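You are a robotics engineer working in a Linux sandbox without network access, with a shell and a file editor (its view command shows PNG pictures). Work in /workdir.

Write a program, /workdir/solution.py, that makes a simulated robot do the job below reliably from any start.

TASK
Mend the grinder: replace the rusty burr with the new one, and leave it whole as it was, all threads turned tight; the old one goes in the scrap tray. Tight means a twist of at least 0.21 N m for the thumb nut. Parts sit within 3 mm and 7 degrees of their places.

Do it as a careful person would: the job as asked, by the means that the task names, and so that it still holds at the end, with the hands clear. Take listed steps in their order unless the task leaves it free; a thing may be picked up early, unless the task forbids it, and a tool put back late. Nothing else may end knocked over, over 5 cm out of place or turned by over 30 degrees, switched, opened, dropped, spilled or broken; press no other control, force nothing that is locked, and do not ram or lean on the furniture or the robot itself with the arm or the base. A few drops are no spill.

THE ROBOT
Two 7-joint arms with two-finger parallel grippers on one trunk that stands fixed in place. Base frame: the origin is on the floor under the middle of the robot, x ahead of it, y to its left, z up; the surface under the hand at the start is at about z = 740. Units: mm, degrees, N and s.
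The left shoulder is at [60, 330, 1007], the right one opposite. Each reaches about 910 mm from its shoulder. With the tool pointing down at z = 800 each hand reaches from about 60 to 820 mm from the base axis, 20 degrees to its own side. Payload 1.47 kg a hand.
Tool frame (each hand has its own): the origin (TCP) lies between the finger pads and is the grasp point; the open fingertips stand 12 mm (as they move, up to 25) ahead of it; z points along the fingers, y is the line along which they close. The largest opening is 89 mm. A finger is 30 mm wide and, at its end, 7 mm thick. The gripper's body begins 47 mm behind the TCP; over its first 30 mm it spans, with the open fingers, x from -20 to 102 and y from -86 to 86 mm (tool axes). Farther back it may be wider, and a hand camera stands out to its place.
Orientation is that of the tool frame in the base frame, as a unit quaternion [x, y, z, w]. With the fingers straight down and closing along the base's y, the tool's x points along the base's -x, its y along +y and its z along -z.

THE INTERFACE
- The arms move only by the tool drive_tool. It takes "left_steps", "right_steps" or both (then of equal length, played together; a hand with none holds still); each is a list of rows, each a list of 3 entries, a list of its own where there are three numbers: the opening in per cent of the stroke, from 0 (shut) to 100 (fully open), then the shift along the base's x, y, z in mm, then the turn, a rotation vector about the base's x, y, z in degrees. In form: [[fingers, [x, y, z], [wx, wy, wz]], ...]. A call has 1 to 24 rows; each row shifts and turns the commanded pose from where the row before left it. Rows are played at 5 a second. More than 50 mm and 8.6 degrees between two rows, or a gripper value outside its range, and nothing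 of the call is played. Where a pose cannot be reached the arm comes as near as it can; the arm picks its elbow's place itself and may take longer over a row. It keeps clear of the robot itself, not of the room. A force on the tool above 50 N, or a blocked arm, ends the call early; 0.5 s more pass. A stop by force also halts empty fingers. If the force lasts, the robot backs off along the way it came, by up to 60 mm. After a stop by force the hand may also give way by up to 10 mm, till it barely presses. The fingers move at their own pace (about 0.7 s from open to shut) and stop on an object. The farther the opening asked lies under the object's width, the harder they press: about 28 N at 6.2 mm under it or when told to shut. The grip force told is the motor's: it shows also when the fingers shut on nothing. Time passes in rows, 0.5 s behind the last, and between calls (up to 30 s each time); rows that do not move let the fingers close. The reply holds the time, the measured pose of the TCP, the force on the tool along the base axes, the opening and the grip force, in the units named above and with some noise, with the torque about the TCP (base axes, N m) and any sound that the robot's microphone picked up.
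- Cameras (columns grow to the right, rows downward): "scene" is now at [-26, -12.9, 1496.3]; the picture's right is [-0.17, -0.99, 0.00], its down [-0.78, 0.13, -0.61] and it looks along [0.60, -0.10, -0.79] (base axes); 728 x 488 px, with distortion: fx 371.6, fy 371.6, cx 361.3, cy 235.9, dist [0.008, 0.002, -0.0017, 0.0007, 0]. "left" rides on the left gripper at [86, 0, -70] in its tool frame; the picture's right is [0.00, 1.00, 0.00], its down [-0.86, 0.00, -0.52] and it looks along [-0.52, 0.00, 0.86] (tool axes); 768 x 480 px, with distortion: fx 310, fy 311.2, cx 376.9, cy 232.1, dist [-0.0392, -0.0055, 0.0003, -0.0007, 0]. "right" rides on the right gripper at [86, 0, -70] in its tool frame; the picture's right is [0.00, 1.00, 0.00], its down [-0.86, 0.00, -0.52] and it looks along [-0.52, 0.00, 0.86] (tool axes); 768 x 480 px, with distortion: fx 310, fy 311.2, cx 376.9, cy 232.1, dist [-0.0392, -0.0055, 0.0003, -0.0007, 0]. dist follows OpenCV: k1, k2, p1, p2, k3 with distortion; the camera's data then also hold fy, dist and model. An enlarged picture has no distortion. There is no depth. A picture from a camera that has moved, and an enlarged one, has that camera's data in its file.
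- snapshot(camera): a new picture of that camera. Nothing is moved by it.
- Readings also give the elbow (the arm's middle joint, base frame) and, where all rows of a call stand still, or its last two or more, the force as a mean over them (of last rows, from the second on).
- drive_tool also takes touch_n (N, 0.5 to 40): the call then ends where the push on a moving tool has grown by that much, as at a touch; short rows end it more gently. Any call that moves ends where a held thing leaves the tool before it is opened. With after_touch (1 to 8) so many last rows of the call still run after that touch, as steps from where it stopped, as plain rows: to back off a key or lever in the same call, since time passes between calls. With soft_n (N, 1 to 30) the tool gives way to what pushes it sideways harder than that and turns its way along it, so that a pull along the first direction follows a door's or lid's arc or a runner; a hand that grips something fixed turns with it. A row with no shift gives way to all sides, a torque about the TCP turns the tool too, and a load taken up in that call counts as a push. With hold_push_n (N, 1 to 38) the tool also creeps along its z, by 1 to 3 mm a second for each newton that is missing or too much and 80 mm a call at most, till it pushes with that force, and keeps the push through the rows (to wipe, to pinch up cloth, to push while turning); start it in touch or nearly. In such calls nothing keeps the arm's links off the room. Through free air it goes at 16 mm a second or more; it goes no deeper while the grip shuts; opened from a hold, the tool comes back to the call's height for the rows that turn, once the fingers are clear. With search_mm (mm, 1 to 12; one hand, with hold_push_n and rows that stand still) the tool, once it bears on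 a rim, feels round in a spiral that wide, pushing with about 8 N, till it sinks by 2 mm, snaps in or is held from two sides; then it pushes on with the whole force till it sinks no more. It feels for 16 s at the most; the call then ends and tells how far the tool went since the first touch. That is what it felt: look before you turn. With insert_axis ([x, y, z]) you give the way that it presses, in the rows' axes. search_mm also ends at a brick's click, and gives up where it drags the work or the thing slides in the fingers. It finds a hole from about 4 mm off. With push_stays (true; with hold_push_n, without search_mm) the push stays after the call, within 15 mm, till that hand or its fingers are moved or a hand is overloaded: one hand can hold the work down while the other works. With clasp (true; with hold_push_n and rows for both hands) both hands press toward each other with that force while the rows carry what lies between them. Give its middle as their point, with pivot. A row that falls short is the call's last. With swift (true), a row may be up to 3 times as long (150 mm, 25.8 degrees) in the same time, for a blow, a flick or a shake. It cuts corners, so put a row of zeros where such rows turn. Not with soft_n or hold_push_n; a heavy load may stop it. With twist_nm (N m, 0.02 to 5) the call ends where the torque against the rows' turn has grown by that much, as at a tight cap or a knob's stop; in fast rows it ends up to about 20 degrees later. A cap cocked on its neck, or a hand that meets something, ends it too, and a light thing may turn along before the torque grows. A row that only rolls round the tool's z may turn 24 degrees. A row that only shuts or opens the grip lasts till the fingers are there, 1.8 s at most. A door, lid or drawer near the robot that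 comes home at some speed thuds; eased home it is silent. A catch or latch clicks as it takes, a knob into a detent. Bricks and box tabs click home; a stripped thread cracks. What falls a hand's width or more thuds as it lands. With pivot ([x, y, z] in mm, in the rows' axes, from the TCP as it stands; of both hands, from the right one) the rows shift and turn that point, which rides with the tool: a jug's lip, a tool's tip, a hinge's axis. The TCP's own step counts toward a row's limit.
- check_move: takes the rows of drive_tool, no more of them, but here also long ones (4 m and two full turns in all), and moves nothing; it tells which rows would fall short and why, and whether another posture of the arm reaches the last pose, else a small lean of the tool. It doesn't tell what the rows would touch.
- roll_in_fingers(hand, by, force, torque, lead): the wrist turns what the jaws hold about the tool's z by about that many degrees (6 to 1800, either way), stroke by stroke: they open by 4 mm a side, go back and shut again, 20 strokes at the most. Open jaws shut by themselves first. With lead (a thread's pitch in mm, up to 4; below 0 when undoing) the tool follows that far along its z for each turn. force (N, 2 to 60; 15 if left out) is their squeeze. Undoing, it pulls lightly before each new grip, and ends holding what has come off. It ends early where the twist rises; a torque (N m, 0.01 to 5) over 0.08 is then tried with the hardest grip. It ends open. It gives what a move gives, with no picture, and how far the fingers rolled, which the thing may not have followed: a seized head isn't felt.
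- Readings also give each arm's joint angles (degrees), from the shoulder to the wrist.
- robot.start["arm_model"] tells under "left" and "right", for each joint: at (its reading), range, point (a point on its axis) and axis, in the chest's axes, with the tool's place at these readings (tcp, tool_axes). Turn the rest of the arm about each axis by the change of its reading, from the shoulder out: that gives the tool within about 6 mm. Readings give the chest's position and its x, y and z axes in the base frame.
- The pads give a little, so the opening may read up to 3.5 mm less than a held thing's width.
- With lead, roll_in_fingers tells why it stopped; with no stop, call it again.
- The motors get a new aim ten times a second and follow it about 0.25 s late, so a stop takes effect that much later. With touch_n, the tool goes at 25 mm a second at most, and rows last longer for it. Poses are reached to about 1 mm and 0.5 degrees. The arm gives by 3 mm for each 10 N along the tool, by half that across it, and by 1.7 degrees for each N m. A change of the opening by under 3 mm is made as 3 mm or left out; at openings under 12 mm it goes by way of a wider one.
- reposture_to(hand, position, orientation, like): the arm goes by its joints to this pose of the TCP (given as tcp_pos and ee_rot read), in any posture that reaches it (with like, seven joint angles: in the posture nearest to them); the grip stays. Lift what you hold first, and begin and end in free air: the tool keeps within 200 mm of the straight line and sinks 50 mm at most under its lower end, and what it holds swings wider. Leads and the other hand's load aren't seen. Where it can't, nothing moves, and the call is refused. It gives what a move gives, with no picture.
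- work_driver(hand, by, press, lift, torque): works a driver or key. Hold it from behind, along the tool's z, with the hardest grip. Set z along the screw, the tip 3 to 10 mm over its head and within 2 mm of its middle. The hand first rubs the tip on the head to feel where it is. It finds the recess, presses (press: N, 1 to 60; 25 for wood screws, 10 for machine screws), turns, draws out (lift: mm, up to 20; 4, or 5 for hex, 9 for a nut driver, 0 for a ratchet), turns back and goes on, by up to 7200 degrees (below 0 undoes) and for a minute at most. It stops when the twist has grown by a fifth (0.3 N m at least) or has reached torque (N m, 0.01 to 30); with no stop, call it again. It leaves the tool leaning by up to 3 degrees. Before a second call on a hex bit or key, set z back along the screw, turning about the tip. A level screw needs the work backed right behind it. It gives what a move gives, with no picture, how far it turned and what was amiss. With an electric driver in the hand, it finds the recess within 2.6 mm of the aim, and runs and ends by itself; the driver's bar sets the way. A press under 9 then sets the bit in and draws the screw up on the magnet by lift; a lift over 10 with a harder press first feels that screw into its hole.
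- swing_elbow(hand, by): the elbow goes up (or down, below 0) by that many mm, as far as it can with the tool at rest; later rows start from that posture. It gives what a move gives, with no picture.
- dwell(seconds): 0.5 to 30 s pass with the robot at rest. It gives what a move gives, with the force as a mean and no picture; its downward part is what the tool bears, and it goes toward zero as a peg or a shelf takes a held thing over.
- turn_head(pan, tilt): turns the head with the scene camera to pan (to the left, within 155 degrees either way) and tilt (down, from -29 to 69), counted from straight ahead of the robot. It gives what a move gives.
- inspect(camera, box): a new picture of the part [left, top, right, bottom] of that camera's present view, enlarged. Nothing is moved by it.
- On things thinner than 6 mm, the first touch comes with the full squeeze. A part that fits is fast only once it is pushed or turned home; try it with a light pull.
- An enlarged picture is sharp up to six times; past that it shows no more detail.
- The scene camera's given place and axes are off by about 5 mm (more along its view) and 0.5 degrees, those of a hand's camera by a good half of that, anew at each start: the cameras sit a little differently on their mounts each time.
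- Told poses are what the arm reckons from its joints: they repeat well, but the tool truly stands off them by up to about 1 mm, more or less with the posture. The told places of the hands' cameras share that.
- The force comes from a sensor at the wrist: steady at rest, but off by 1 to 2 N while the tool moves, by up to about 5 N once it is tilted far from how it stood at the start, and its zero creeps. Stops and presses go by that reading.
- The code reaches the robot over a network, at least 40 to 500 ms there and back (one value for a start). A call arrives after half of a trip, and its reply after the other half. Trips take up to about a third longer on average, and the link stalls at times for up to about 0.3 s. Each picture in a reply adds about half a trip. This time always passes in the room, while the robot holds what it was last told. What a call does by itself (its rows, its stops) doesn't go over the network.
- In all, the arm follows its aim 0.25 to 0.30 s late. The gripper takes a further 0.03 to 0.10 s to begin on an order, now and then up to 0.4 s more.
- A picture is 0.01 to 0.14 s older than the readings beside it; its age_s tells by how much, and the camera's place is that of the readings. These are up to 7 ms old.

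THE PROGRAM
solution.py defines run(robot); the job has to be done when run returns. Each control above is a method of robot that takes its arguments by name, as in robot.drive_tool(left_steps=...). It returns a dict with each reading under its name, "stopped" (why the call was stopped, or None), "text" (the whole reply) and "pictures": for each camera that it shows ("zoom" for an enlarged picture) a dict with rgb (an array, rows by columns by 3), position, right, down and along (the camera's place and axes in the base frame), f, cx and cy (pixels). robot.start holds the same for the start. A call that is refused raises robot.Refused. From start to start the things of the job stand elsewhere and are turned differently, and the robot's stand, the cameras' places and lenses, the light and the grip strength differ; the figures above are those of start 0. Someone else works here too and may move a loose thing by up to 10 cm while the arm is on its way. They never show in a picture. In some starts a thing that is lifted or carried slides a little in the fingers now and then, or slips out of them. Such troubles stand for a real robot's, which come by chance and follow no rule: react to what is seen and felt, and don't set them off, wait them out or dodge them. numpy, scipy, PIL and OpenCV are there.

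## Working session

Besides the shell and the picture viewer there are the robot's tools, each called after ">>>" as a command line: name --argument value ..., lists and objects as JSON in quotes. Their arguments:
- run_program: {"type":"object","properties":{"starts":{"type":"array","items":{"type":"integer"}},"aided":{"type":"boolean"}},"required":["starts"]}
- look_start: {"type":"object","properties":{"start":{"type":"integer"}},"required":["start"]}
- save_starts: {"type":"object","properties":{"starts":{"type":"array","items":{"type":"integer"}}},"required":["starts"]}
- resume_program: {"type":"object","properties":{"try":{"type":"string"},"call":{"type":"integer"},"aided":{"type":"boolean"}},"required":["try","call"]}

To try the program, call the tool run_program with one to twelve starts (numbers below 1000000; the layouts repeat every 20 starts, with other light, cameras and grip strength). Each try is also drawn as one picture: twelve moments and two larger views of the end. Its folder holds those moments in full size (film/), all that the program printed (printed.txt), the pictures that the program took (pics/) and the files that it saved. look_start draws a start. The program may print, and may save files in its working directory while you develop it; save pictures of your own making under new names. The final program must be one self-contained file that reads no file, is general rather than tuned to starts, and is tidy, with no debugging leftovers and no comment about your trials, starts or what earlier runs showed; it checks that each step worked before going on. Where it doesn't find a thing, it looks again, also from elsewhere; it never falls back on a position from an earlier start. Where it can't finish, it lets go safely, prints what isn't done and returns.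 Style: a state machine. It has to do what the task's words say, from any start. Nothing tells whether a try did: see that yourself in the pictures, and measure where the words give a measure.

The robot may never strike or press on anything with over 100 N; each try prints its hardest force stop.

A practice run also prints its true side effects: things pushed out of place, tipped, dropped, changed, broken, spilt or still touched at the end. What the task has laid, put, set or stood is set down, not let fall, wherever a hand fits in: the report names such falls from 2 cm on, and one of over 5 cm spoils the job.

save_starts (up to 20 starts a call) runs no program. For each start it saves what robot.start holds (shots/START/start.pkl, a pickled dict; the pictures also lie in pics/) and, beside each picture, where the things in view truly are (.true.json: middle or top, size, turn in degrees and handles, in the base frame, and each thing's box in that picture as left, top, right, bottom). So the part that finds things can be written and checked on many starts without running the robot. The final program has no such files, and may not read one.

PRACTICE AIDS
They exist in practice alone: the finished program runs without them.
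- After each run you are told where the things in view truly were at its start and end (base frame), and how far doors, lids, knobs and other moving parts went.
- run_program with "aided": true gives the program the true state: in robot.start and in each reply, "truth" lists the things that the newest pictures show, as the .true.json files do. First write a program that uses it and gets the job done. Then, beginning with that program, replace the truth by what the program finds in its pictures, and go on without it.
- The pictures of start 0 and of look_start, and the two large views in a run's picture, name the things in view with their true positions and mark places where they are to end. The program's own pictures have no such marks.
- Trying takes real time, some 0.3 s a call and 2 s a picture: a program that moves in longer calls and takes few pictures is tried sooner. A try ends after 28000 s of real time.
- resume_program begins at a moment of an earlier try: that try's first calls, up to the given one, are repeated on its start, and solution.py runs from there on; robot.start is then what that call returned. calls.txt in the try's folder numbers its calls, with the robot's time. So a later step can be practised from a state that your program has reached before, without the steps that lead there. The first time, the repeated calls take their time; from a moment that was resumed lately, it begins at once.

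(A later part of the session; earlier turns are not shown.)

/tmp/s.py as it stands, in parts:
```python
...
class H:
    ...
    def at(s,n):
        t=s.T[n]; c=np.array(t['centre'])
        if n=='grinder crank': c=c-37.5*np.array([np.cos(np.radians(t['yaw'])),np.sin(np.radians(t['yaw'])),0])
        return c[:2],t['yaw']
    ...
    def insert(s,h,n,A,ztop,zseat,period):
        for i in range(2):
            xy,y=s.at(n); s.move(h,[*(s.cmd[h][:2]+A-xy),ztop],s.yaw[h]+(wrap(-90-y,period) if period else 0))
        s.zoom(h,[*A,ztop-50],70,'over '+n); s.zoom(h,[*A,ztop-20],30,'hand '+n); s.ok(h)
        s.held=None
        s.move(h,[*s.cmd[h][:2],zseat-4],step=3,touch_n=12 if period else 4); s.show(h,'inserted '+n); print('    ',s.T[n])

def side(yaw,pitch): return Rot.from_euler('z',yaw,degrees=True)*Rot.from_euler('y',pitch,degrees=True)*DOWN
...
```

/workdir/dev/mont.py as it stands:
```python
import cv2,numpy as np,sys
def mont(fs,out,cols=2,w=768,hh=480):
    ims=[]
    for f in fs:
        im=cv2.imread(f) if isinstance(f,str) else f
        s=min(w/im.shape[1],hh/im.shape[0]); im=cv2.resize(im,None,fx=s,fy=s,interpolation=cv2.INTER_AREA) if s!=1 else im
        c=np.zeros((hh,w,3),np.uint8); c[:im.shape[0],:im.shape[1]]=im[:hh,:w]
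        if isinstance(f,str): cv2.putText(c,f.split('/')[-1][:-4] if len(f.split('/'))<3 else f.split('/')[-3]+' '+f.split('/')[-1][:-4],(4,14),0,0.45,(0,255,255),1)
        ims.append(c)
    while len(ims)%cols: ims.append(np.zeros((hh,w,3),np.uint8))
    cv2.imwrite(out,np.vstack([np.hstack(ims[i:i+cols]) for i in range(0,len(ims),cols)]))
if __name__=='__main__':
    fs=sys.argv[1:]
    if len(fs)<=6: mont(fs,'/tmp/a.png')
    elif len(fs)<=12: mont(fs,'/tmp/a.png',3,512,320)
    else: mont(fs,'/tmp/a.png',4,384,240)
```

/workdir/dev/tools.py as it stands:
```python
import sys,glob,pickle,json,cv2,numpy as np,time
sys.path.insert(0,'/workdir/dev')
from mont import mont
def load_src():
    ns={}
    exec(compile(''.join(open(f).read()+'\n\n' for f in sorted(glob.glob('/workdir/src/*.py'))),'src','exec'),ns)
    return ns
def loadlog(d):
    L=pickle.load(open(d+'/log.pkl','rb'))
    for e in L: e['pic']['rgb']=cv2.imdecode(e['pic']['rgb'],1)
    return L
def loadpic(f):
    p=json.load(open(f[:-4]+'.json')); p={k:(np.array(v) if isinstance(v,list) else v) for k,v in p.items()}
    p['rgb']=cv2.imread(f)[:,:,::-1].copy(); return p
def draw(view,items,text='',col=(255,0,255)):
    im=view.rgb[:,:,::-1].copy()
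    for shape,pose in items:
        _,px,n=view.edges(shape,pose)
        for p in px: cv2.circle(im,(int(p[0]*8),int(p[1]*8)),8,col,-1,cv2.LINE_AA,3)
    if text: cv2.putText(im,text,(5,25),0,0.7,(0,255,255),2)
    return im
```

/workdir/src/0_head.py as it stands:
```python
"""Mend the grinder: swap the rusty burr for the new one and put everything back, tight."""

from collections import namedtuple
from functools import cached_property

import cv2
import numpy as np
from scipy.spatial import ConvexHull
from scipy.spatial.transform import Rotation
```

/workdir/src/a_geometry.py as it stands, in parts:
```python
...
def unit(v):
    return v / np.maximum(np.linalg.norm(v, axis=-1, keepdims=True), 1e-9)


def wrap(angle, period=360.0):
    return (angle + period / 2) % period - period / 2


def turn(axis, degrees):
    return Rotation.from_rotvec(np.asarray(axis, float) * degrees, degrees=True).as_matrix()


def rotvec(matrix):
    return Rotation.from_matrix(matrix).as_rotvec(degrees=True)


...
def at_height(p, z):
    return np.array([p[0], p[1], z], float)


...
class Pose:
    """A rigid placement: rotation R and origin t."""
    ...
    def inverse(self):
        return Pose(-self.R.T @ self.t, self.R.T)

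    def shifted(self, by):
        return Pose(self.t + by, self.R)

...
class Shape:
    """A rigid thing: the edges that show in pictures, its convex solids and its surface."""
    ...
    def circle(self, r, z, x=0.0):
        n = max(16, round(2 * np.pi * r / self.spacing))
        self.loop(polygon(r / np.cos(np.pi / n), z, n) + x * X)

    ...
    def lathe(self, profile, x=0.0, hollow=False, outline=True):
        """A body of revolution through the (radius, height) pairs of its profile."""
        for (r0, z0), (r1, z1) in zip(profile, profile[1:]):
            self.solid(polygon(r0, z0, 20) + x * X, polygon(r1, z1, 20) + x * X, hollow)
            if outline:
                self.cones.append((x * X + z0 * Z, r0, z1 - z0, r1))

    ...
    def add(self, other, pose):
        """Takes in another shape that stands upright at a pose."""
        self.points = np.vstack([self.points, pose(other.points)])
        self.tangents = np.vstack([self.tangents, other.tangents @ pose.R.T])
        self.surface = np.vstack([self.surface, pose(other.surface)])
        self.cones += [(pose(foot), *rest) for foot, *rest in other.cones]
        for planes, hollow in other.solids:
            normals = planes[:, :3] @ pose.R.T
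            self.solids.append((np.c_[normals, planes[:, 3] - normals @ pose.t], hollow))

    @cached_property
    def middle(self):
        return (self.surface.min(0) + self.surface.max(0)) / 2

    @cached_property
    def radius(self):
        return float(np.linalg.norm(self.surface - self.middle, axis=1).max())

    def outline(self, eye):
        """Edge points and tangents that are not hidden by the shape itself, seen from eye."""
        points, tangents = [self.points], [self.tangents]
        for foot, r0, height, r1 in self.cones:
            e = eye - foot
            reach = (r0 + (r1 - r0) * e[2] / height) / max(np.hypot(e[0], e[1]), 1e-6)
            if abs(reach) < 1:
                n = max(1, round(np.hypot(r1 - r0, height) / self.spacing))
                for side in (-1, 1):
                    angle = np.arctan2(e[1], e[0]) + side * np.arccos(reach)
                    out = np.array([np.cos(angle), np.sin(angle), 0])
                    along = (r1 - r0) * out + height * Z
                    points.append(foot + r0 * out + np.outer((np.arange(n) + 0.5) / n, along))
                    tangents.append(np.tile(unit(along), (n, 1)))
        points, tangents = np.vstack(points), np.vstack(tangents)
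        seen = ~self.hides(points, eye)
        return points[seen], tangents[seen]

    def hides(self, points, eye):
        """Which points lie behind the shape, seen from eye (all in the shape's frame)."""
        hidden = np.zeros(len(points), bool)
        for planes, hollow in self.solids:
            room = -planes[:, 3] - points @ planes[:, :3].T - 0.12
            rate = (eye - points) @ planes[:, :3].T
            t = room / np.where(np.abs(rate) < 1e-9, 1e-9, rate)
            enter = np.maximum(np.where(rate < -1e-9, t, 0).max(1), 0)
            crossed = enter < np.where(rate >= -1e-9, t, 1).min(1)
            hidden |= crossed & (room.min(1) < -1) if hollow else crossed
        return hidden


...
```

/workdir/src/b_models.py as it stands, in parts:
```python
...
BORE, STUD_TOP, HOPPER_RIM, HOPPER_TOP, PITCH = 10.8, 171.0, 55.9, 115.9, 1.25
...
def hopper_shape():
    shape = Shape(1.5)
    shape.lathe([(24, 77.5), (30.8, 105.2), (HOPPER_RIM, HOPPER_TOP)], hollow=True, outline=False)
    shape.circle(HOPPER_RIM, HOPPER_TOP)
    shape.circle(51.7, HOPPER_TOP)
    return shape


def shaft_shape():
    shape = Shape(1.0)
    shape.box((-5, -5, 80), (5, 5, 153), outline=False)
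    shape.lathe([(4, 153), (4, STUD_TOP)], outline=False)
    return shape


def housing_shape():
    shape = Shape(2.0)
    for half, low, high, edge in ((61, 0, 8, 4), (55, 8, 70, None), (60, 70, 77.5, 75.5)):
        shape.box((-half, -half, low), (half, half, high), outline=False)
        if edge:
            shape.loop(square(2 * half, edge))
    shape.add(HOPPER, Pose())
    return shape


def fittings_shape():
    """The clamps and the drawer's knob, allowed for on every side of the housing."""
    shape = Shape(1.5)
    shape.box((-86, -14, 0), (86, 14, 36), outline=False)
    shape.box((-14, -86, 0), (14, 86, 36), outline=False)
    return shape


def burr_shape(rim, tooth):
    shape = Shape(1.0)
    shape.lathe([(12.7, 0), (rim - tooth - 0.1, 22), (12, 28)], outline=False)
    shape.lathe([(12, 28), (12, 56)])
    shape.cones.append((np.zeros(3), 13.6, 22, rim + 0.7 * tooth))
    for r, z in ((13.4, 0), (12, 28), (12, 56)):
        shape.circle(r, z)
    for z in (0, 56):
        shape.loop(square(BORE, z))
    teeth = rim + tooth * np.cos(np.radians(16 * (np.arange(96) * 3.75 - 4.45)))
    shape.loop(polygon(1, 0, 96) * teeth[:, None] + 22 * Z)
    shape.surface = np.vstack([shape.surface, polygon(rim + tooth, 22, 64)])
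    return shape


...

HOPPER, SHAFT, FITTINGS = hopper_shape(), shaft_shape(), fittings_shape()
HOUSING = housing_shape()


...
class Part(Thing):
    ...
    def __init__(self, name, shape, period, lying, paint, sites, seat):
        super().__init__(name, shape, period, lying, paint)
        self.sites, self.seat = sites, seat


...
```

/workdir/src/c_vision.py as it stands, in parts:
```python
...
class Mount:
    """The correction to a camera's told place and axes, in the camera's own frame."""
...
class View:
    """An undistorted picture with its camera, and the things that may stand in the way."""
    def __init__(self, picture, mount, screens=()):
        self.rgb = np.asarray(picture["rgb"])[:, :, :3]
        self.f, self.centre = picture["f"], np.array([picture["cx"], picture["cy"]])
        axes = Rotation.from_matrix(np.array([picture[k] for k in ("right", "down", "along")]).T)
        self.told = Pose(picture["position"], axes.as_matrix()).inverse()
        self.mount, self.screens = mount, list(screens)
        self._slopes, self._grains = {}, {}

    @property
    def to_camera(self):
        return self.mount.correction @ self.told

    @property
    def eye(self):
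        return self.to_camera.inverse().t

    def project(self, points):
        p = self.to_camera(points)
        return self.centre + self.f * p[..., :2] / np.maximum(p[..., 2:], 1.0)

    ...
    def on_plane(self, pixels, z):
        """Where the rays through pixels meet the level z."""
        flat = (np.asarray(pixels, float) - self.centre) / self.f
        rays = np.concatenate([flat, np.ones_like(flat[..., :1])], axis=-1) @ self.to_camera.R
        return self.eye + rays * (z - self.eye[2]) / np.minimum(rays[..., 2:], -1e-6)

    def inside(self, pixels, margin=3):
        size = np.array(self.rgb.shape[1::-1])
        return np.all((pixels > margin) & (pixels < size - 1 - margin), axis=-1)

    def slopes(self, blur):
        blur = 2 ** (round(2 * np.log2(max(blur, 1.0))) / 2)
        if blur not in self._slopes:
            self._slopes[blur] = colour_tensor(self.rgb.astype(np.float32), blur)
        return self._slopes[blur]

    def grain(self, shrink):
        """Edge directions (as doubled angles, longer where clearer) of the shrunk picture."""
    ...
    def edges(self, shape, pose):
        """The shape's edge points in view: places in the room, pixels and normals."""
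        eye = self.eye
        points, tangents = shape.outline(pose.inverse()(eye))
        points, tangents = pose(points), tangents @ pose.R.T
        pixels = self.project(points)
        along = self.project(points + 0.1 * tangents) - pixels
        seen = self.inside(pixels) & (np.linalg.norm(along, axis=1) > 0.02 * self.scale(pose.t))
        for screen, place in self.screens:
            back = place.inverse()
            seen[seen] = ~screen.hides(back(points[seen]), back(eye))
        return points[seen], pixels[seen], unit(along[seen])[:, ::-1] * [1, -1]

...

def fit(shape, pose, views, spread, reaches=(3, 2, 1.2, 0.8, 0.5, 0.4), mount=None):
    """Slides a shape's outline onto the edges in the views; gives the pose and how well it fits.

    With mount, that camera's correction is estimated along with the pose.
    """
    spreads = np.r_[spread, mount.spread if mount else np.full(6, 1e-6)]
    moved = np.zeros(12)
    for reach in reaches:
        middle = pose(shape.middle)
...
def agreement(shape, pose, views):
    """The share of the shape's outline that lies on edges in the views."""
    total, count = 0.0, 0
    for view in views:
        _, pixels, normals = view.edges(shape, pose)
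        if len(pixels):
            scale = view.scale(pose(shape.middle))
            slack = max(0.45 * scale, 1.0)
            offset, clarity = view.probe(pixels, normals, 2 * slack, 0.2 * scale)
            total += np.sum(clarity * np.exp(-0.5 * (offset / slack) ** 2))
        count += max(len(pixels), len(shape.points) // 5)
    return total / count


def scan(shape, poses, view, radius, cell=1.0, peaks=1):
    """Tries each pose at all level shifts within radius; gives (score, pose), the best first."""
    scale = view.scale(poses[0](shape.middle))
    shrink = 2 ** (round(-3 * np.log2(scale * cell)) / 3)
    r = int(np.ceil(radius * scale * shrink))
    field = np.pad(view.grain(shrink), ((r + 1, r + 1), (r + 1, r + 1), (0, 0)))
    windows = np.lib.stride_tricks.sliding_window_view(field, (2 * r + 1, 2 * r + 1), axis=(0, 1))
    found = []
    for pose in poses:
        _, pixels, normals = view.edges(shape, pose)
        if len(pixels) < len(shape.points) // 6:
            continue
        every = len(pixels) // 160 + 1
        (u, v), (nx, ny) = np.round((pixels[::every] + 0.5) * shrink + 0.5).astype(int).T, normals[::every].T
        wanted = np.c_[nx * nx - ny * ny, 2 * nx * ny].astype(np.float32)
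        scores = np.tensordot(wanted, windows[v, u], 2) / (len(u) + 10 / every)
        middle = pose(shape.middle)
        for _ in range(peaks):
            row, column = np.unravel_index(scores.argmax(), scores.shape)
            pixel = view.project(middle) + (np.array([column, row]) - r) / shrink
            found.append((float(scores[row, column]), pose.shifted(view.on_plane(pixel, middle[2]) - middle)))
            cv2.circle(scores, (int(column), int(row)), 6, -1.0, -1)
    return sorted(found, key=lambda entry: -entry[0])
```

View /tmp/a.png

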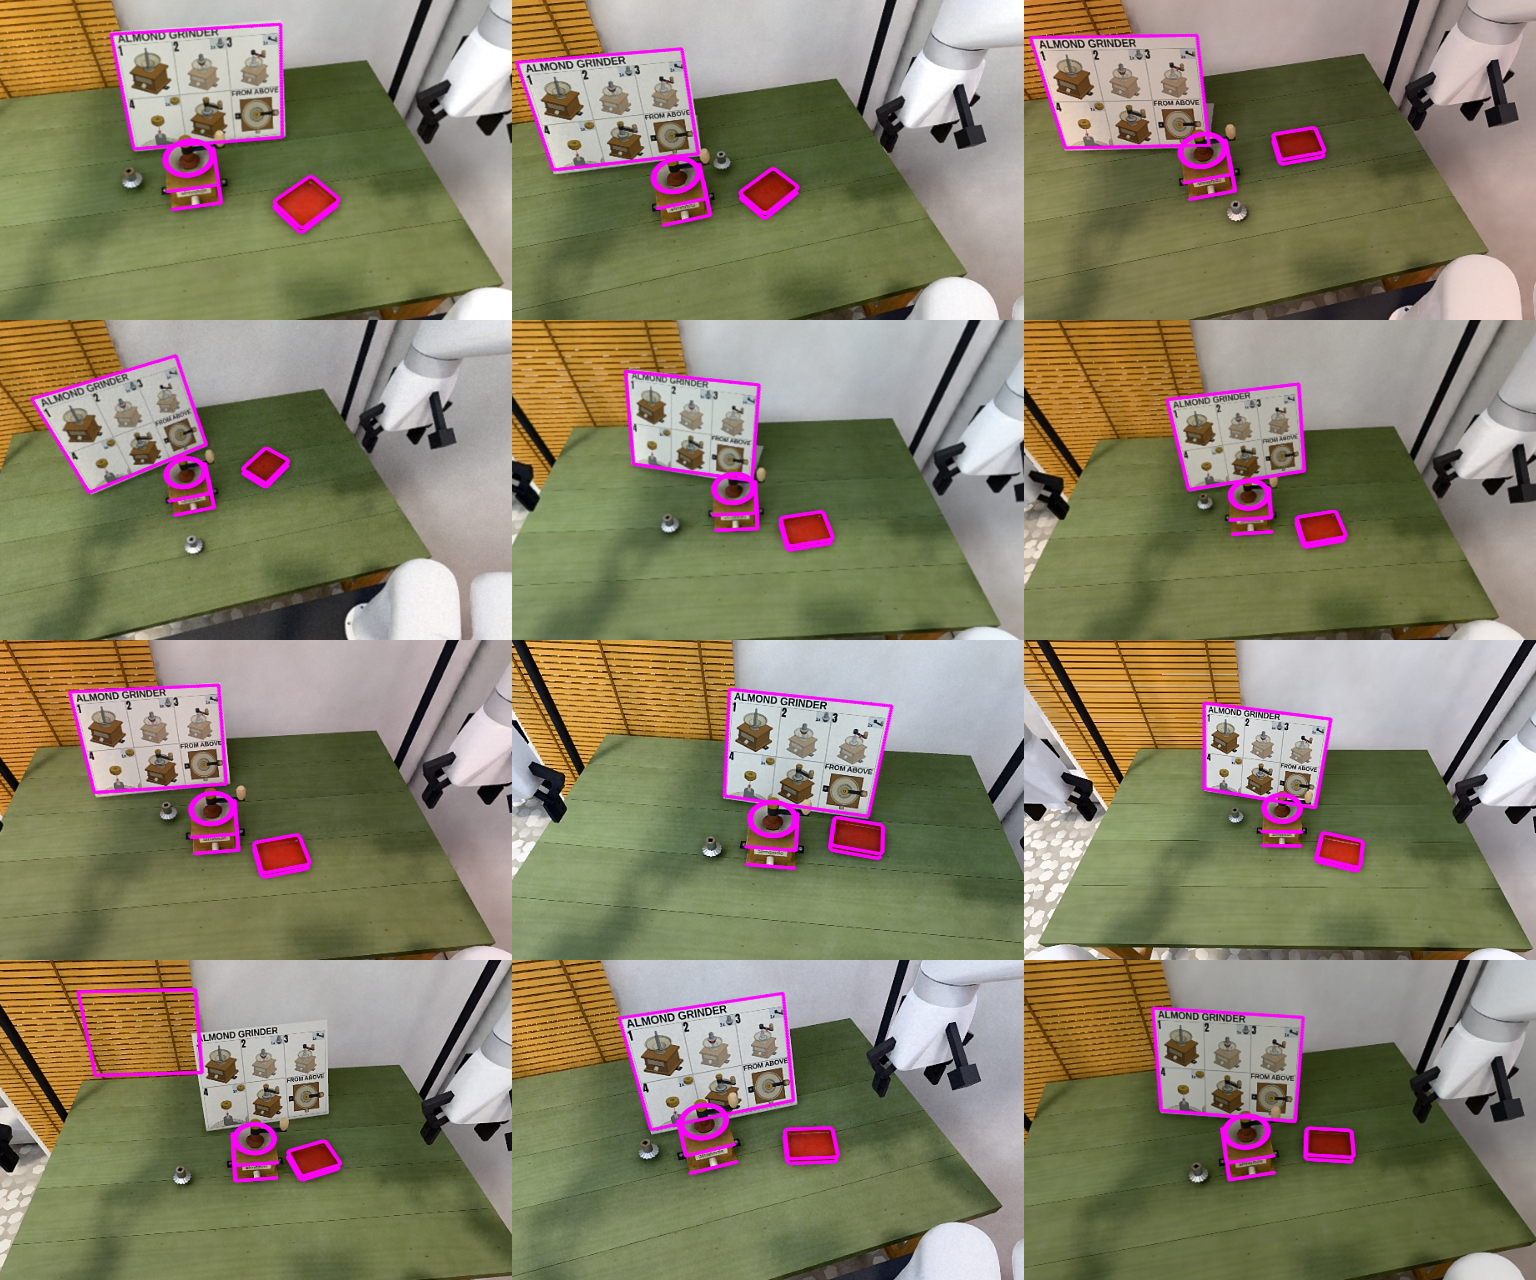

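```bash
cd /workdir && python - <<'EOF'
s=open('src/b_models.py').read()
s=s.replace('''    shape.lathe([(24, 77.5), (30.8, 105.2), (HOPPER_RIM, HOPPER_TOP)], hollow=True, outline=False)
''','''    for wall in (0, 4.2):
        profile = [(24 - wall, 77.5), (30.8 - wall, 105.2), (HOPPER_RIM - wall, HOPPER_TOP)]
        shape.lathe(profile, hollow=True, outline=False)
        shape.circle(*profile[-1])
''').replace('''    shape.circle(HOPPER_RIM, HOPPER_TOP)
    shape.circle(51.7, HOPPER_TOP)
''','')
a=s.index('def fittings_shape'); b=s.index('def burr_shape')
s=s[:a]+s[b:]
s=s.replace('''    shape.add(HOPPER, Pose())
''','''    shape.box((-13, -85, 0), (13, 85, 10), outline=False)  # the clamps
    shape.box((-79, -10, 12), (-55, 10, 34), outline=False)  # the drawer's knob
    shape.add(HOPPER, Pose())
    shape.add(SHAFT, Pose())
''').replace('''HOPPER, SHAFT, FITTINGS = hopper_shape(), shaft_shape(), fittings_shape()
HOUSING = housing_shape()
''','''HOPPER, SHAFT = hopper_shape(), shaft_shape()
''')
s=s.replace('''        super().__init__(name, shape, period, lying, paint)
        self.sites, self.seat = sites, seat
''','''        super().__init__(name, shape, period, lying, paint)
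        self.grasps, self.seat = list(grasps_at(sites)), seat
''')
open('src/b_models.py','w').write(s)

s=open('src/c_vision.py').read()
s=s.replace('''        for screen, place in self.screens:
            back = place.inverse()
            seen[seen] = ~screen.hides(back(points[seen]), back(eye))
        return points''','''        seen[seen] = ~self.hidden(points[seen])
        return points''')
s=s.replace('''        eye = self.eye
        points, tangents = shape.outline(pose.inverse()(eye))''','''        points, tangents = shape.outline(pose.inverse()(self.eye))''')
s=s.replace('''    def slopes(self, blur):''','''    def hidden(self, points):
        """Which points lie behind one of the screens."""
        eye, hidden = self.eye, np.zeros(len(points), bool)
        for shape, pose in self.screens:
            back = pose.inverse()
            local, viewpoint = back(points), back(eye)
            aside = np.linalg.norm(np.cross(unit(local - viewpoint), shape.middle - viewpoint), axis=1)
            suspect = ~hidden & (aside < shape.radius)
            if suspect.any():
                hidden[suspect] = shape.hides(local[suspect], viewpoint)
        return hidden

    def colours(self, points):
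        """Red, green and blue (0 to 1) where a list of points shows."""
        u, v = np.round(self.project(points)).astype(int).T
        return self.smooth[v.clip(0, len(self.rgb) - 1), u.clip(0, self.rgb.shape[1] - 1)]

    @cached_property
    def smooth(self):
        return cv2.GaussianBlur(self.rgb.astype(np.float32) / 255, (0, 0), 1.2)

    def slopes(self, blur):''')
s=s.replace("slack = max(0.45 * scale, 1.0)","slack = max(0.45 * shape.spacing * scale, 1.0)")
a=s.index('def scan(')
s=s[:a]+'''def scan(shape, poses, view, radius, cell):
    """Tries each pose at all level shifts within radius; gives (score, pose), the best first."""
    scale = view.scale(poses[0](shape.middle))
    shrink = 2 ** min(round(-3 * np.log2(scale * cell)) / 3, 1)
    r = int(np.ceil(radius * scale * shrink))
    field = np.pad(view.grain(shrink), ((r + 1, r + 2), (r + 1, r + 2), (0, 0)))
    windows = np.lib.stride_tricks.sliding_window_view(field, (2 * r + 1, 2 * r + 1), axis=(0, 1))
    found = []
    for pose in poses:
        _, pixels, normals = view.edges(shape, pose)
        if len(pixels) < len(shape.points) // 8:
            continue
        every = len(pixels) // 160 + 1
        u, v = np.round((pixels[::every] + 0.5) * shrink + 0.5).astype(int).T
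        nx, ny = normals[::every].T
        wanted = np.c_[nx * nx - ny * ny, 2 * nx * ny].astype(np.float32)
        scores = np.tensordot(wanted, windows[v, u], 2) * every / (len(pixels) + 20)
        row, column = np.unravel_index(scores.argmax(), scores.shape)
        middle = pose(shape.middle)
        pixel = view.project(middle) + (np.array([column, row]) - r) / shrink
        found.append((float(scores[row, column]), pose.shifted(view.on_plane(pixel, middle[2]) - middle)))
    return sorted(found, key=lambda entry: -entry[0])


def painted(paint, colours):
    return paint(*cv2.cvtColor(colours[None], cv2.COLOR_RGB2HSV)[0].T)


def colour_match(thing, pose, view):
    """1 where the thing would show in its own colour at this pose, falling to 0 where not."""
    points = pose(thing.shape.sparse)
    points = points[view.inside(view.project(points)) & ~view.hidden(points)]
    if thing.paint is None or not len(points):
        return 1.0
    return min(1.0, painted(thing.paint, view.colours(points)).mean() / 0.3)


def match(thing, guesses, views, radius, cell, spread, keep=3):
    """The pose near one of the guesses that fits the views best, and its score from 0 to 1.

    The guesses come in groups, each for one place; cell is the grain of the search in mm.
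    """
    found = [(score * colour_match(thing, pose, view), pose)
             for view in views for group in guesses
             for score, pose in scan(thing.shape, group, view, radius, cell)[:keep]]
    found.sort(key=lambda entry: -entry[0])
    best = (None, 0.0)
    for _, pose in found[:keep * len(views)]:
        reaches = np.geomspace(2.5 * cell, 0.4 * thing.shape.spacing, 7)
        pose, score = fit(thing.shape, pose, views, spread, reaches)
        score *= np.mean([colour_match(thing, pose, view) for view in views])
        if score > best[1]:
            best = (pose, score)
    return best


def survey_table(view, level):
    """A grid of points on the table's level, their colours, and which of them are bare table."""
    x, y = np.meshgrid(*(np.arange(low, high, 3.0) for low, high in ROOM.T), indexing="ij")
    points = np.stack([x, y, np.full_like(x, level)], axis=-1)
    seen = view.inside(view.project(points)) & (view.to_camera(points)[..., 2] > 50)
    seen[seen] = ~view.hidden(points[seen])
    seen = cv2.erode(seen.astype(np.uint8), disc(2)) > 0
    colours = view.colours(points.reshape(-1, 3)).reshape(points.shape)
    tint = colours / (colours.sum(2, keepdims=True) + 0.01)
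    central = seen & (np.linalg.norm(points[..., :2] - WORKPLACE, axis=2) < 350)
    usual = np.median(tint[central], axis=0) if central.any() else np.ones(3)
    bare = seen & (np.linalg.norm(tint - usual, axis=2) < 0.07)
    return points, colours, seen, cv2.morphologyEx(bare.astype(np.uint8), cv2.MORPH_OPEN, disc(3)) > 0, bare


def table_outline(view, level):
    """The corners of the table top, as far as the view shows it."""
    points, _, _, plain, _ = survey_table(view, level)
    return cv2.convexHull(points[plain][:, :2].astype(np.float32))


def strays(thing, view, level, outline, count=3):
    """Places on the table where something of the thing's colour lies that no screen accounts for."""
    points, colours, seen, _, bare = survey_table(view, level + 10)
    top = np.zeros(seen.shape, np.uint8)
    cv2.fillConvexPoly(top, ((outline[:, 0] - ROOM[0]) / 3)[:, ::-1].astype(np.int32), 1)
    odd = seen & ~bare & (cv2.erode(top, disc(5)) > 0)
    odd &= painted(thing.paint, colours.reshape(-1, 3)).reshape(odd.shape)
    density = cv2.GaussianBlur(odd.astype(np.float32), (0, 0), 3)
    for _ in range(count):
        row, column = np.unravel_index(density.argmax(), density.shape)
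        if density[row, column] < 0.15:
            return
        yield at_height(points[row, column], level)
        cv2.circle(density, (int(column), int(row)), 15, 0.0, -1)
'''
s=s.replace("def fit(shape, pose, views, spread, reaches=(3, 2, 1.2, 0.8, 0.5, 0.4), mount=None):","def fit(shape, pose, views, spread, reaches=(3, 2, 1.2, 0.8, 0.5, 0.4), mount=None):")
open('src/c_vision.py','w').write(s)

s=open('src/a_geometry.py').read()
s=s.replace('''    def outline(self, eye):''','''    @cached_property
    def sparse(self):
        """Some hundreds of the surface's points, evenly spread."""
        _, first = np.unique(np.round(self.surface / (self.radius / 8)), axis=0, return_index=True)
        return self.surface[first]

    def outline(self, eye):''')
s+='''

def disc(radius):
    return cv2.getStructuringElement(cv2.MORPH_ELLIPSE, (2 * radius + 1, 2 * radius + 1))
'''
open('src/a_geometry.py','w').write(s)
s=open('src/0_head.py').read().replace("import Rotation","import Rotation, Slerp")
s=s.rstrip()+'''

ROOM = np.array([[150.0, -750.0], [1100.0, 750.0]])  # the corners of the floor plan that is mapped
WORKPLACE = np.array([560.0, 0.0])  # the middle of what both hands can reach
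TABLE = 740.0  # its height, until it has been felt
'''
open('src/0_head.py','w').write(s)
EOF
cat > src/b_zhand.py <<'EOF'
# ----------------------------------------------------------------------------- the gripper

DOWN = turn(Y, 180)
FULL_GAP, SLACK = 88.8, 16.0  # the widest opening, and how much wider than a part the fingers open

Grasp = namedtuple("Grasp", "tool width cost square")


def attitude(spin):
    """The tool pointing down; at spin 0 its camera is on the robot's side."""
    return turn(Z, spin) @ DOWN


def fingertip(gap):
    """How far the fingertips stand ahead of the TCP."""
    return float(np.interp(gap, (0, 24, 40, 53, FULL_GAP), (25, 25.7, 24.4, 22.6, 12.6)))


@cache
def hand_shape(gap):
    """The gripper with its camera and wrist, in the tool's frame."""
    shape, tip = Shape(2.5), fingertip(gap)
    for half, thick, back, front in ((15, 7.5, tip - 18, tip), (15, 16, tip - 55, tip - 18), (12, 38, -55, tip - 50)):
        shape.box((-half, gap / 2, back), (half, gap / 2 + thick, front), outline=False)
        shape.box((-half, -gap / 2 - thick, back), (half, -gap / 2, front), outline=False)
    shape.box((-22, -70, -85), (22, 70, -47), outline=False)
    return shape


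@cache
def hand_cloud(gap):
    """Points on the gripper, its camera and the wrist."""
    rest = Shape(6.0)
    for low, high in (((-40, -58, -190), (40, 58, -85)), ((-55, -55, -300), (55, 55, -190)),
                      ((68, -18, -90), (104, 18, -50)), ((30, -8, -135), (80, 8, -80))):
        rest.box(low, high, outline=False)
    return np.vstack([hand_shape(gap).surface, rest.surface])


def grasps_at(sites):
    """Tool poses, in a part's frame, whose fingers close across one of its sites."""
    for rank, site in enumerate(sites):
        for closing, pitch, (aside, depth) in product(site.closings, range(-180, 180, 15), PAD_PLACES):
            R = turn(Z, closing - 90) @ turn(Y, pitch) @ DOWN
            tool = Pose(site.middle - R @ [aside, 0, fingertip(site.width) - depth], R)
            cost = rank + abs(aside) / 7 + ((10 - depth) / 6) ** 2 + 0.3 * (pitch != 0) + 0.1 * (closing % 90 != 0)
            yield Grasp(tool, site.width, cost, pitch == 0 and aside == 0 and rank == 0)


PAD_PLACES = list(product((0, -7, 7), (10, 6.5, 3, 0)))  # from the pad's middle line and from its tip
EOF
sed -i 's/from functools import cached_property/from functools import cache, cached_property\nfrom itertools import product/' src/0_head.py
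cat > src/d_arm.py <<'EOF'
# ----------------------------------------------------------------------------- the robot

class Slipped(Exception):
    """The part has left the fingers."""


class Blocked(Exception):
    """An arm didn't get where it was sent."""


class Camera:
    """Takes enlarged pictures of places in the room."""

    def __init__(self, robot, name, mount, carrier=Pose):
        picture = robot.start["pictures"][name]
        self.robot, self.name, self.mount, self.carrier = robot, name, mount, carrier
        self.full = View(picture, mount)
        self.from_carrier = self.full.told @ carrier()

    def look(self, points, margin, screens):
        """A view that holds the points with a margin in mm round them."""
        self.full.told = self.from_carrier @ self.carrier().inverse()
        size = np.array(self.full.rgb.shape[1::-1])
        pixels = self.full.project(points).clip(0, size)
        span = np.ptp(pixels, axis=0) + 2 * margin * self.full.scale(np.mean(points, axis=0))
        half = size / 2 * np.clip((span / size).max(), 1 / 6, 1)
        middle = np.clip((pixels.min(0) + pixels.max(0)) / 2, half, size - half)
        box = np.round(np.r_[middle - half, middle + half]).astype(int).tolist()
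        return View(self.robot.inspect(camera=self.name, box=box)["pictures"]["zoom"], self.mount, screens)


class Arm:
    """One arm with its gripper and camera. Readings are shared between the arms."""

    def __init__(self, robot, readings, name, side):
        self.robot, self.readings, self.name, self.side = robot, readings, name, side
        self.shoulder = np.add(robot.start["arm_model"][name]["point"][1], readings["chest position"])
        self.rest = Pose((330, 400 * side, 1100), attitude(30 * side))
        self.aim, self.opening, self.loaded = self.pose, FULL_GAP, False
        self.camera = Camera(robot, name, Mount(3.5, 0.35), lambda: self.pose)

    def read(self, what):
        return np.array(self.readings[f"{self.name}_{what}"], float)

    @property
    def pose(self):
        return Pose(self.read("tcp_pos"), Rotation.from_quat(self.read("ee_rot")).as_matrix())

    @property
    def gap(self):
        return float(self.read("finger_gap"))

    def spin(self, R):
        """The tool's turn about the vertical, within the wrist's range round its middle."""
        q = Rotation.from_matrix(R @ DOWN.T).as_quat()
        return wrap(np.degrees(2 * np.arctan2(q[..., 2], q[..., 3])) - 135 * self.side) + 135 * self.side

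    def between(self, start, goal):
        """Poses from start to goal that turn the way round that the wrist can go."""
        spins = [self.spin(pose.R) for pose in (start, goal)]
        leans = [rotvec(pose.R @ attitude(spin).T) for pose, spin in zip((start, goal), spins)]
        way = np.linalg.norm(goal.t - start.t) + 2 * abs(spins[1] - spins[0]) + 3 * np.linalg.norm(leans[1] - leans[0])
        ends = [np.r_[pose.t, lean, spin] for pose, lean, spin in zip((start, goal), leans, spins)]
        return [Pose(v[:3], turn(v[3:6], 1) @ attitude(v[6])) for v in np.linspace(*ends, int(way / 8) + 2)]

    def rows(self, poses, step, degrees):
        """The path through poses in even rows of at most step mm and so many degrees."""
        t, R = np.array([pose.t for pose in poses]), Rotation.from_matrix([pose.R for pose in poses])
        effort = np.maximum(np.linalg.norm(np.diff(t, axis=0), axis=1) / step,
                            np.degrees((R[1:] * R[:-1].inv()).magnitude()) / degrees)
        clock = np.r_[0, np.cumsum(effort + 1e-6)]
        ticks = np.linspace(0, clock[-1], max(int(np.ceil(clock[-1] - 0.01)), 1) + 1)
        t, R = np.array([np.interp(ticks, clock, column) for column in t.T]).T, Slerp(clock, R)(ticks)
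        turns = (R[1:] * R[:-1].inv()).as_rotvec(degrees=True)
        percent = min(100.0, 100 * self.opening / FULL_GAP)
        return [[percent, shift.tolist(), w.tolist()] for shift, w in zip(np.diff(t, axis=0), turns)]

    def reaches(self, poses):
        """Whether the arm could go through these poses from where it is."""
        path = [p for a, b in zip([self.aim] + poses, poses) for p in self.between(a, b)]
        for step in (40, 80, 160, 320):
            rows = self.rows(path, step, min(step / 2, 90))
            if len(rows) <= 24:
                break
        try:
            return "fall short" not in self.robot.check_move(**{f"{self.name}_steps": rows})["text"]
        except self.robot.Refused:
            return False

    def follow(self, poses, step=35.0, degrees=8.0, **guards):
        """Goes through the poses; tells whether one of the guards ended the move early."""
        rows, stop = self.rows([self.aim] + poses, step, degrees), None
        while rows and not stop:
            reply = self.robot.drive_tool(**{f"{self.name}_steps": rows[:24]}, **guards)
            self.readings.update(reply)
            rows, stop = rows[24:], reply["stopped"]
            if self.loaded and (self.gap < 12 or "left the tool" in (stop or "")):
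                self.aim, self.loaded = self.pose, False
                raise Slipped
        shift, angle = self.pose.distance(poses[-1])
        astray = (shift > 2 or angle > 1.5) and np.linalg.norm(self.read("ft_force")) < 5
        self.aim = self.pose if stop or astray else poses[-1]
        if (stop and not guards) or (not stop and (shift > 15 or angle > 8)):
            raise Blocked(f"the {self.name} arm was held up: {stop or 'out of reach'}")
        return bool(stop)

    def glide(self, goal, step=35.0, degrees=8.0, **guards):
        return self.follow(self.between(self.aim, goal)[1:], step, degrees, **guards)

    def rise(self, by, step=20.0, **guards):
        return self.glide(self.aim.shifted(by * Z), step, **guards)

    def settle(self, goal):
        """Goes to a pose near by and trims away what the arm misses it by."""
        self.glide(goal, 10, 4)
        shift, angle = self.pose.distance(goal)
        if shift > 0.7 or angle > 0.6:
            self.aim = self.pose
            self.glide(goal, 1, 1)

    def relax(self):
        """Takes the push off what the tool bears on."""
        self.glide(Pose(at_height(self.aim.t, self.pose.t[2]), self.aim.R), 3)

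    def open(self, gap):
        self.loaded = False
        self.opening = gap
        self.follow([self.aim])

    def grip(self, width):
        """Shuts the fingers; tells whether they hold something of that width."""
        self.open(0.0)
        self.loaded = -4 < self.gap - width < 5
        return self.loaded
EOF
python - <<'EOF'
s=open('/workdir/src/a_geometry.py').read()
s=s.replace('''    @property
    def axis(self):''','''    def distance(self, other):
        """In mm and in degrees."""
        return float(np.linalg.norm(self.t - other.t)), float(np.linalg.norm(rotvec(self.R @ other.R.T)))

    @property
    def axis(self):''')
open('/workdir/src/a_geometry.py','w').write(s)
EOF
cat > src/e_plan.py <<'EOF'
# ----------------------------------------------------------------------------- planning

class Terrain:
    """The heights of all that stands on the table, widened by a margin."""

    CELL = 2.0

    def __init__(self, level, things, margin):
        self.grid = np.full(np.ceil(np.ptp(ROOM, axis=0) / self.CELL).astype(int), level, np.float32)
        for shape, pose in things:
            points = pose(shape.surface)
            np.maximum.at(self.grid, self.cells(points), points[:, 2].astype(np.float32))
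        self.grid = cv2.dilate(self.grid, disc(round(margin / self.CELL)))

    def cells(self, points):
        index = np.round((points[..., :2] - ROOM[0]) / self.CELL).astype(int)
        return tuple(np.moveaxis(index.clip(0, np.array(self.grid.shape) - 1), -1, 0))

    def room(self, points):
        """How far the points could sink before one of them touches."""
        return (points[..., 2] - self.grid[self.cells(points)]).min(-1)


def route(arm, goal, cloud, terrain, clearance, low):
    """Poses from over the tool to over the goal that keep a cloud of points clear of the terrain.

    A low route goes no higher than it has to, so that what slips has little way to fall.
    """
    poses = arm.between(arm.aim, goal)
    heights = np.array([pose.t[2] - terrain.room(pose(cloud)) + clearance for pose in poses])
    if not low:
        heights = np.maximum(heights, [pose.t[2] for pose in poses])
    way = 8.0 * np.arange(len(poses))
    heights = (heights - 1.5 * np.abs(way - way[:, None])).max(1)
    return [Pose(at_height(pose.t, z), pose.R) for pose, z in zip(poses, heights)]


def strain(arm, t, R):
    """How awkward tool poses are for an arm; infinite where they are out of the question."""
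    lean = np.degrees(np.arccos(np.clip(-R[:, 2, 2], -1, 1)))
    spin = arm.spin(R) * arm.side
    reach = np.linalg.norm((t - 150 * R[:, :, 2] - arm.shoulder)[:, :2], axis=1)
    cost = ((lean / 35) ** 2 + ((spin - 70) / 150) ** 2 + (np.maximum(np.abs(spin - 135) - 120, 0) / 20) ** 2
            + reach / 400 + (np.maximum(reach - 640, 0) / 40) ** 2 + (np.maximum(330 - reach, 0) / 50) ** 2)
    return np.where((lean < 72) & (reach < 760), cost, np.inf)


def fingers_fit(part, pose, grasp):
    """Whether the fingers can come down round the part and close on its site alone."""
    points = grasp.tool.inverse()(part.shape.surface)
    up = (pose @ grasp.tool).R[2]
    coming = np.vstack([points - height * up for height in range(0, 70, 7)])
    return not (hand_shape(grasp.width + 5).holds(points, 1.0) or hand_shape(grasp.width + SLACK).holds(coming, 2.5))


def hand_room(terrain, tool, width):
    """The room under the hand at a grasp, with the fingers shut or open."""
    return min(terrain.room(tool(hand_cloud(gap))) for gap in (width, width + SLACK))


Plan = namedtuple("Plan", "arm grasp goal")


def plan_move(part, source, goals, arms, grasps, terrain, hover=50 * Z):
    """The easiest arm, grasp and goal for taking a part from source to one of the (pose, cost) goals.

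    Without a source the part is in the hand already.
    """
    t, R = np.array([g.tool.t for g in grasps]), np.array([g.tool.R for g in grasps])
    costs = np.full((len(arms), len(goals), len(grasps)), np.inf)
    for a, arm in enumerate(arms):
        taking = np.array([g.cost for g in grasps]) + (strain(arm, source(t), source.R @ R) if source else 0)
        usable = np.flatnonzero(np.isfinite(taking))
        if len(usable):
            before = arm.spin(source.R @ R[usable] if source else arm.aim.R)
            for g, (goal, cost) in enumerate(goals):
                turning = np.abs(arm.spin(goal.R @ R[usable]) - before) / 200
                costs[a, g, usable] = taking[usable] + cost + turning + strain(arm, goal(t[usable]), goal.R @ R[usable])

    @cache
    def can_take(k):
        return hand_room(terrain, source @ grasps[k].tool, grasps[k].width) > 1.5 and fingers_fit(part, source, grasps[k])

    refused = []

    def in_reach(arm, tools):
        near = any(arm is other and np.less(tools[-1].distance(tool), (30, 20)).all() for other, tool in refused)
        if not near and not arm.reaches([pose for tool in tools for pose in (tool.shifted(hover), tool)]):
            refused.append((arm, tools[-1]))
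            return False
        return not near

    order = np.argsort(costs, axis=None)[:np.isfinite(costs).sum()]
    reached = {}
    for a, g, k in zip(*np.unravel_index(order, costs.shape)):
        arm, goal, grasp = arms[a], goals[g][0], grasps[k]
        if (source and not can_take(k)) or reached.get((a, k)) is False:
            continue
        if hand_room(terrain, goal @ grasp.tool, grasp.width) < 1.5:
            continue
        taken = [source @ grasp.tool] if source else []
        if taken and (a, k) not in reached:
            reached[a, k] = in_reach(arm, taken)
        if reached.get((a, k), True) and in_reach(arm, taken + [goal @ grasp.tool]):
            return Plan(arm, grasp, goal)
        if len(refused) > 40:
            break
    return None
EOF
python - <<'EOF'
s=open('/workdir/src/a_geometry.py').read()
s=s.replace('''    def hides(self, points, eye):''','''    def holds(self, points, margin):
        """Whether any of the points lies in the shape or within a margin of it."""
        return any(((points @ planes[:, :3].T + planes[:, 3]).max(1) < margin).any() for planes, _ in self.solids)

    def hides(self, points, eye):''')
open('/workdir/src/a_geometry.py','w').write(s)
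EOF
```

```text
(no output)
```

```bash
cd /workdir && ls -la src && wc -l src/*.py && python -c "
import sys; sys.path.insert(0,'dev')
from tools import *
ns=load_src(); t=time.time(); P=ns['make_parts'](); print([len(p.grasps) for p in P],time.time()-t, len(ns['hand_cloud'](24)))"
```

```text
total 64
drwxr-xr-x 2 agent agent  4096 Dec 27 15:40 .
drwxr-xr-x 8 agent agent  4096 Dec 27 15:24 ..
-rw-r--r-- 1 agent agent   554 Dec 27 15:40 0_head.py
-rw-r--r-- 1 agent agent  8010 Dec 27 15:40 a_geometry.py
-rw-r--r-- 1 agent agent  5915 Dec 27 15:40 b_models.py
-rw-r--r-- 1 agent agent  2203 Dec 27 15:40 b_zhand.py
-rw-r--r-- 1 agent agent 13239 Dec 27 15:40 c_vision.py
-rw-r--r-- 1 agent agent  6519 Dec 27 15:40 d_arm.py
-rw-r--r-- 1 agent agent  5046 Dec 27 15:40 e_plan.py
   14 src/0_head.py
  214 src/a_geometry.py
  167 src/b_models.py
   50 src/b_zhand.py
  270 src/c_vision.py
  134 src/d_arm.py
  108 src/e_plan.py
  957 total
[3456, 6912, 6912, 6912] 0.7592957019805908 7084
```

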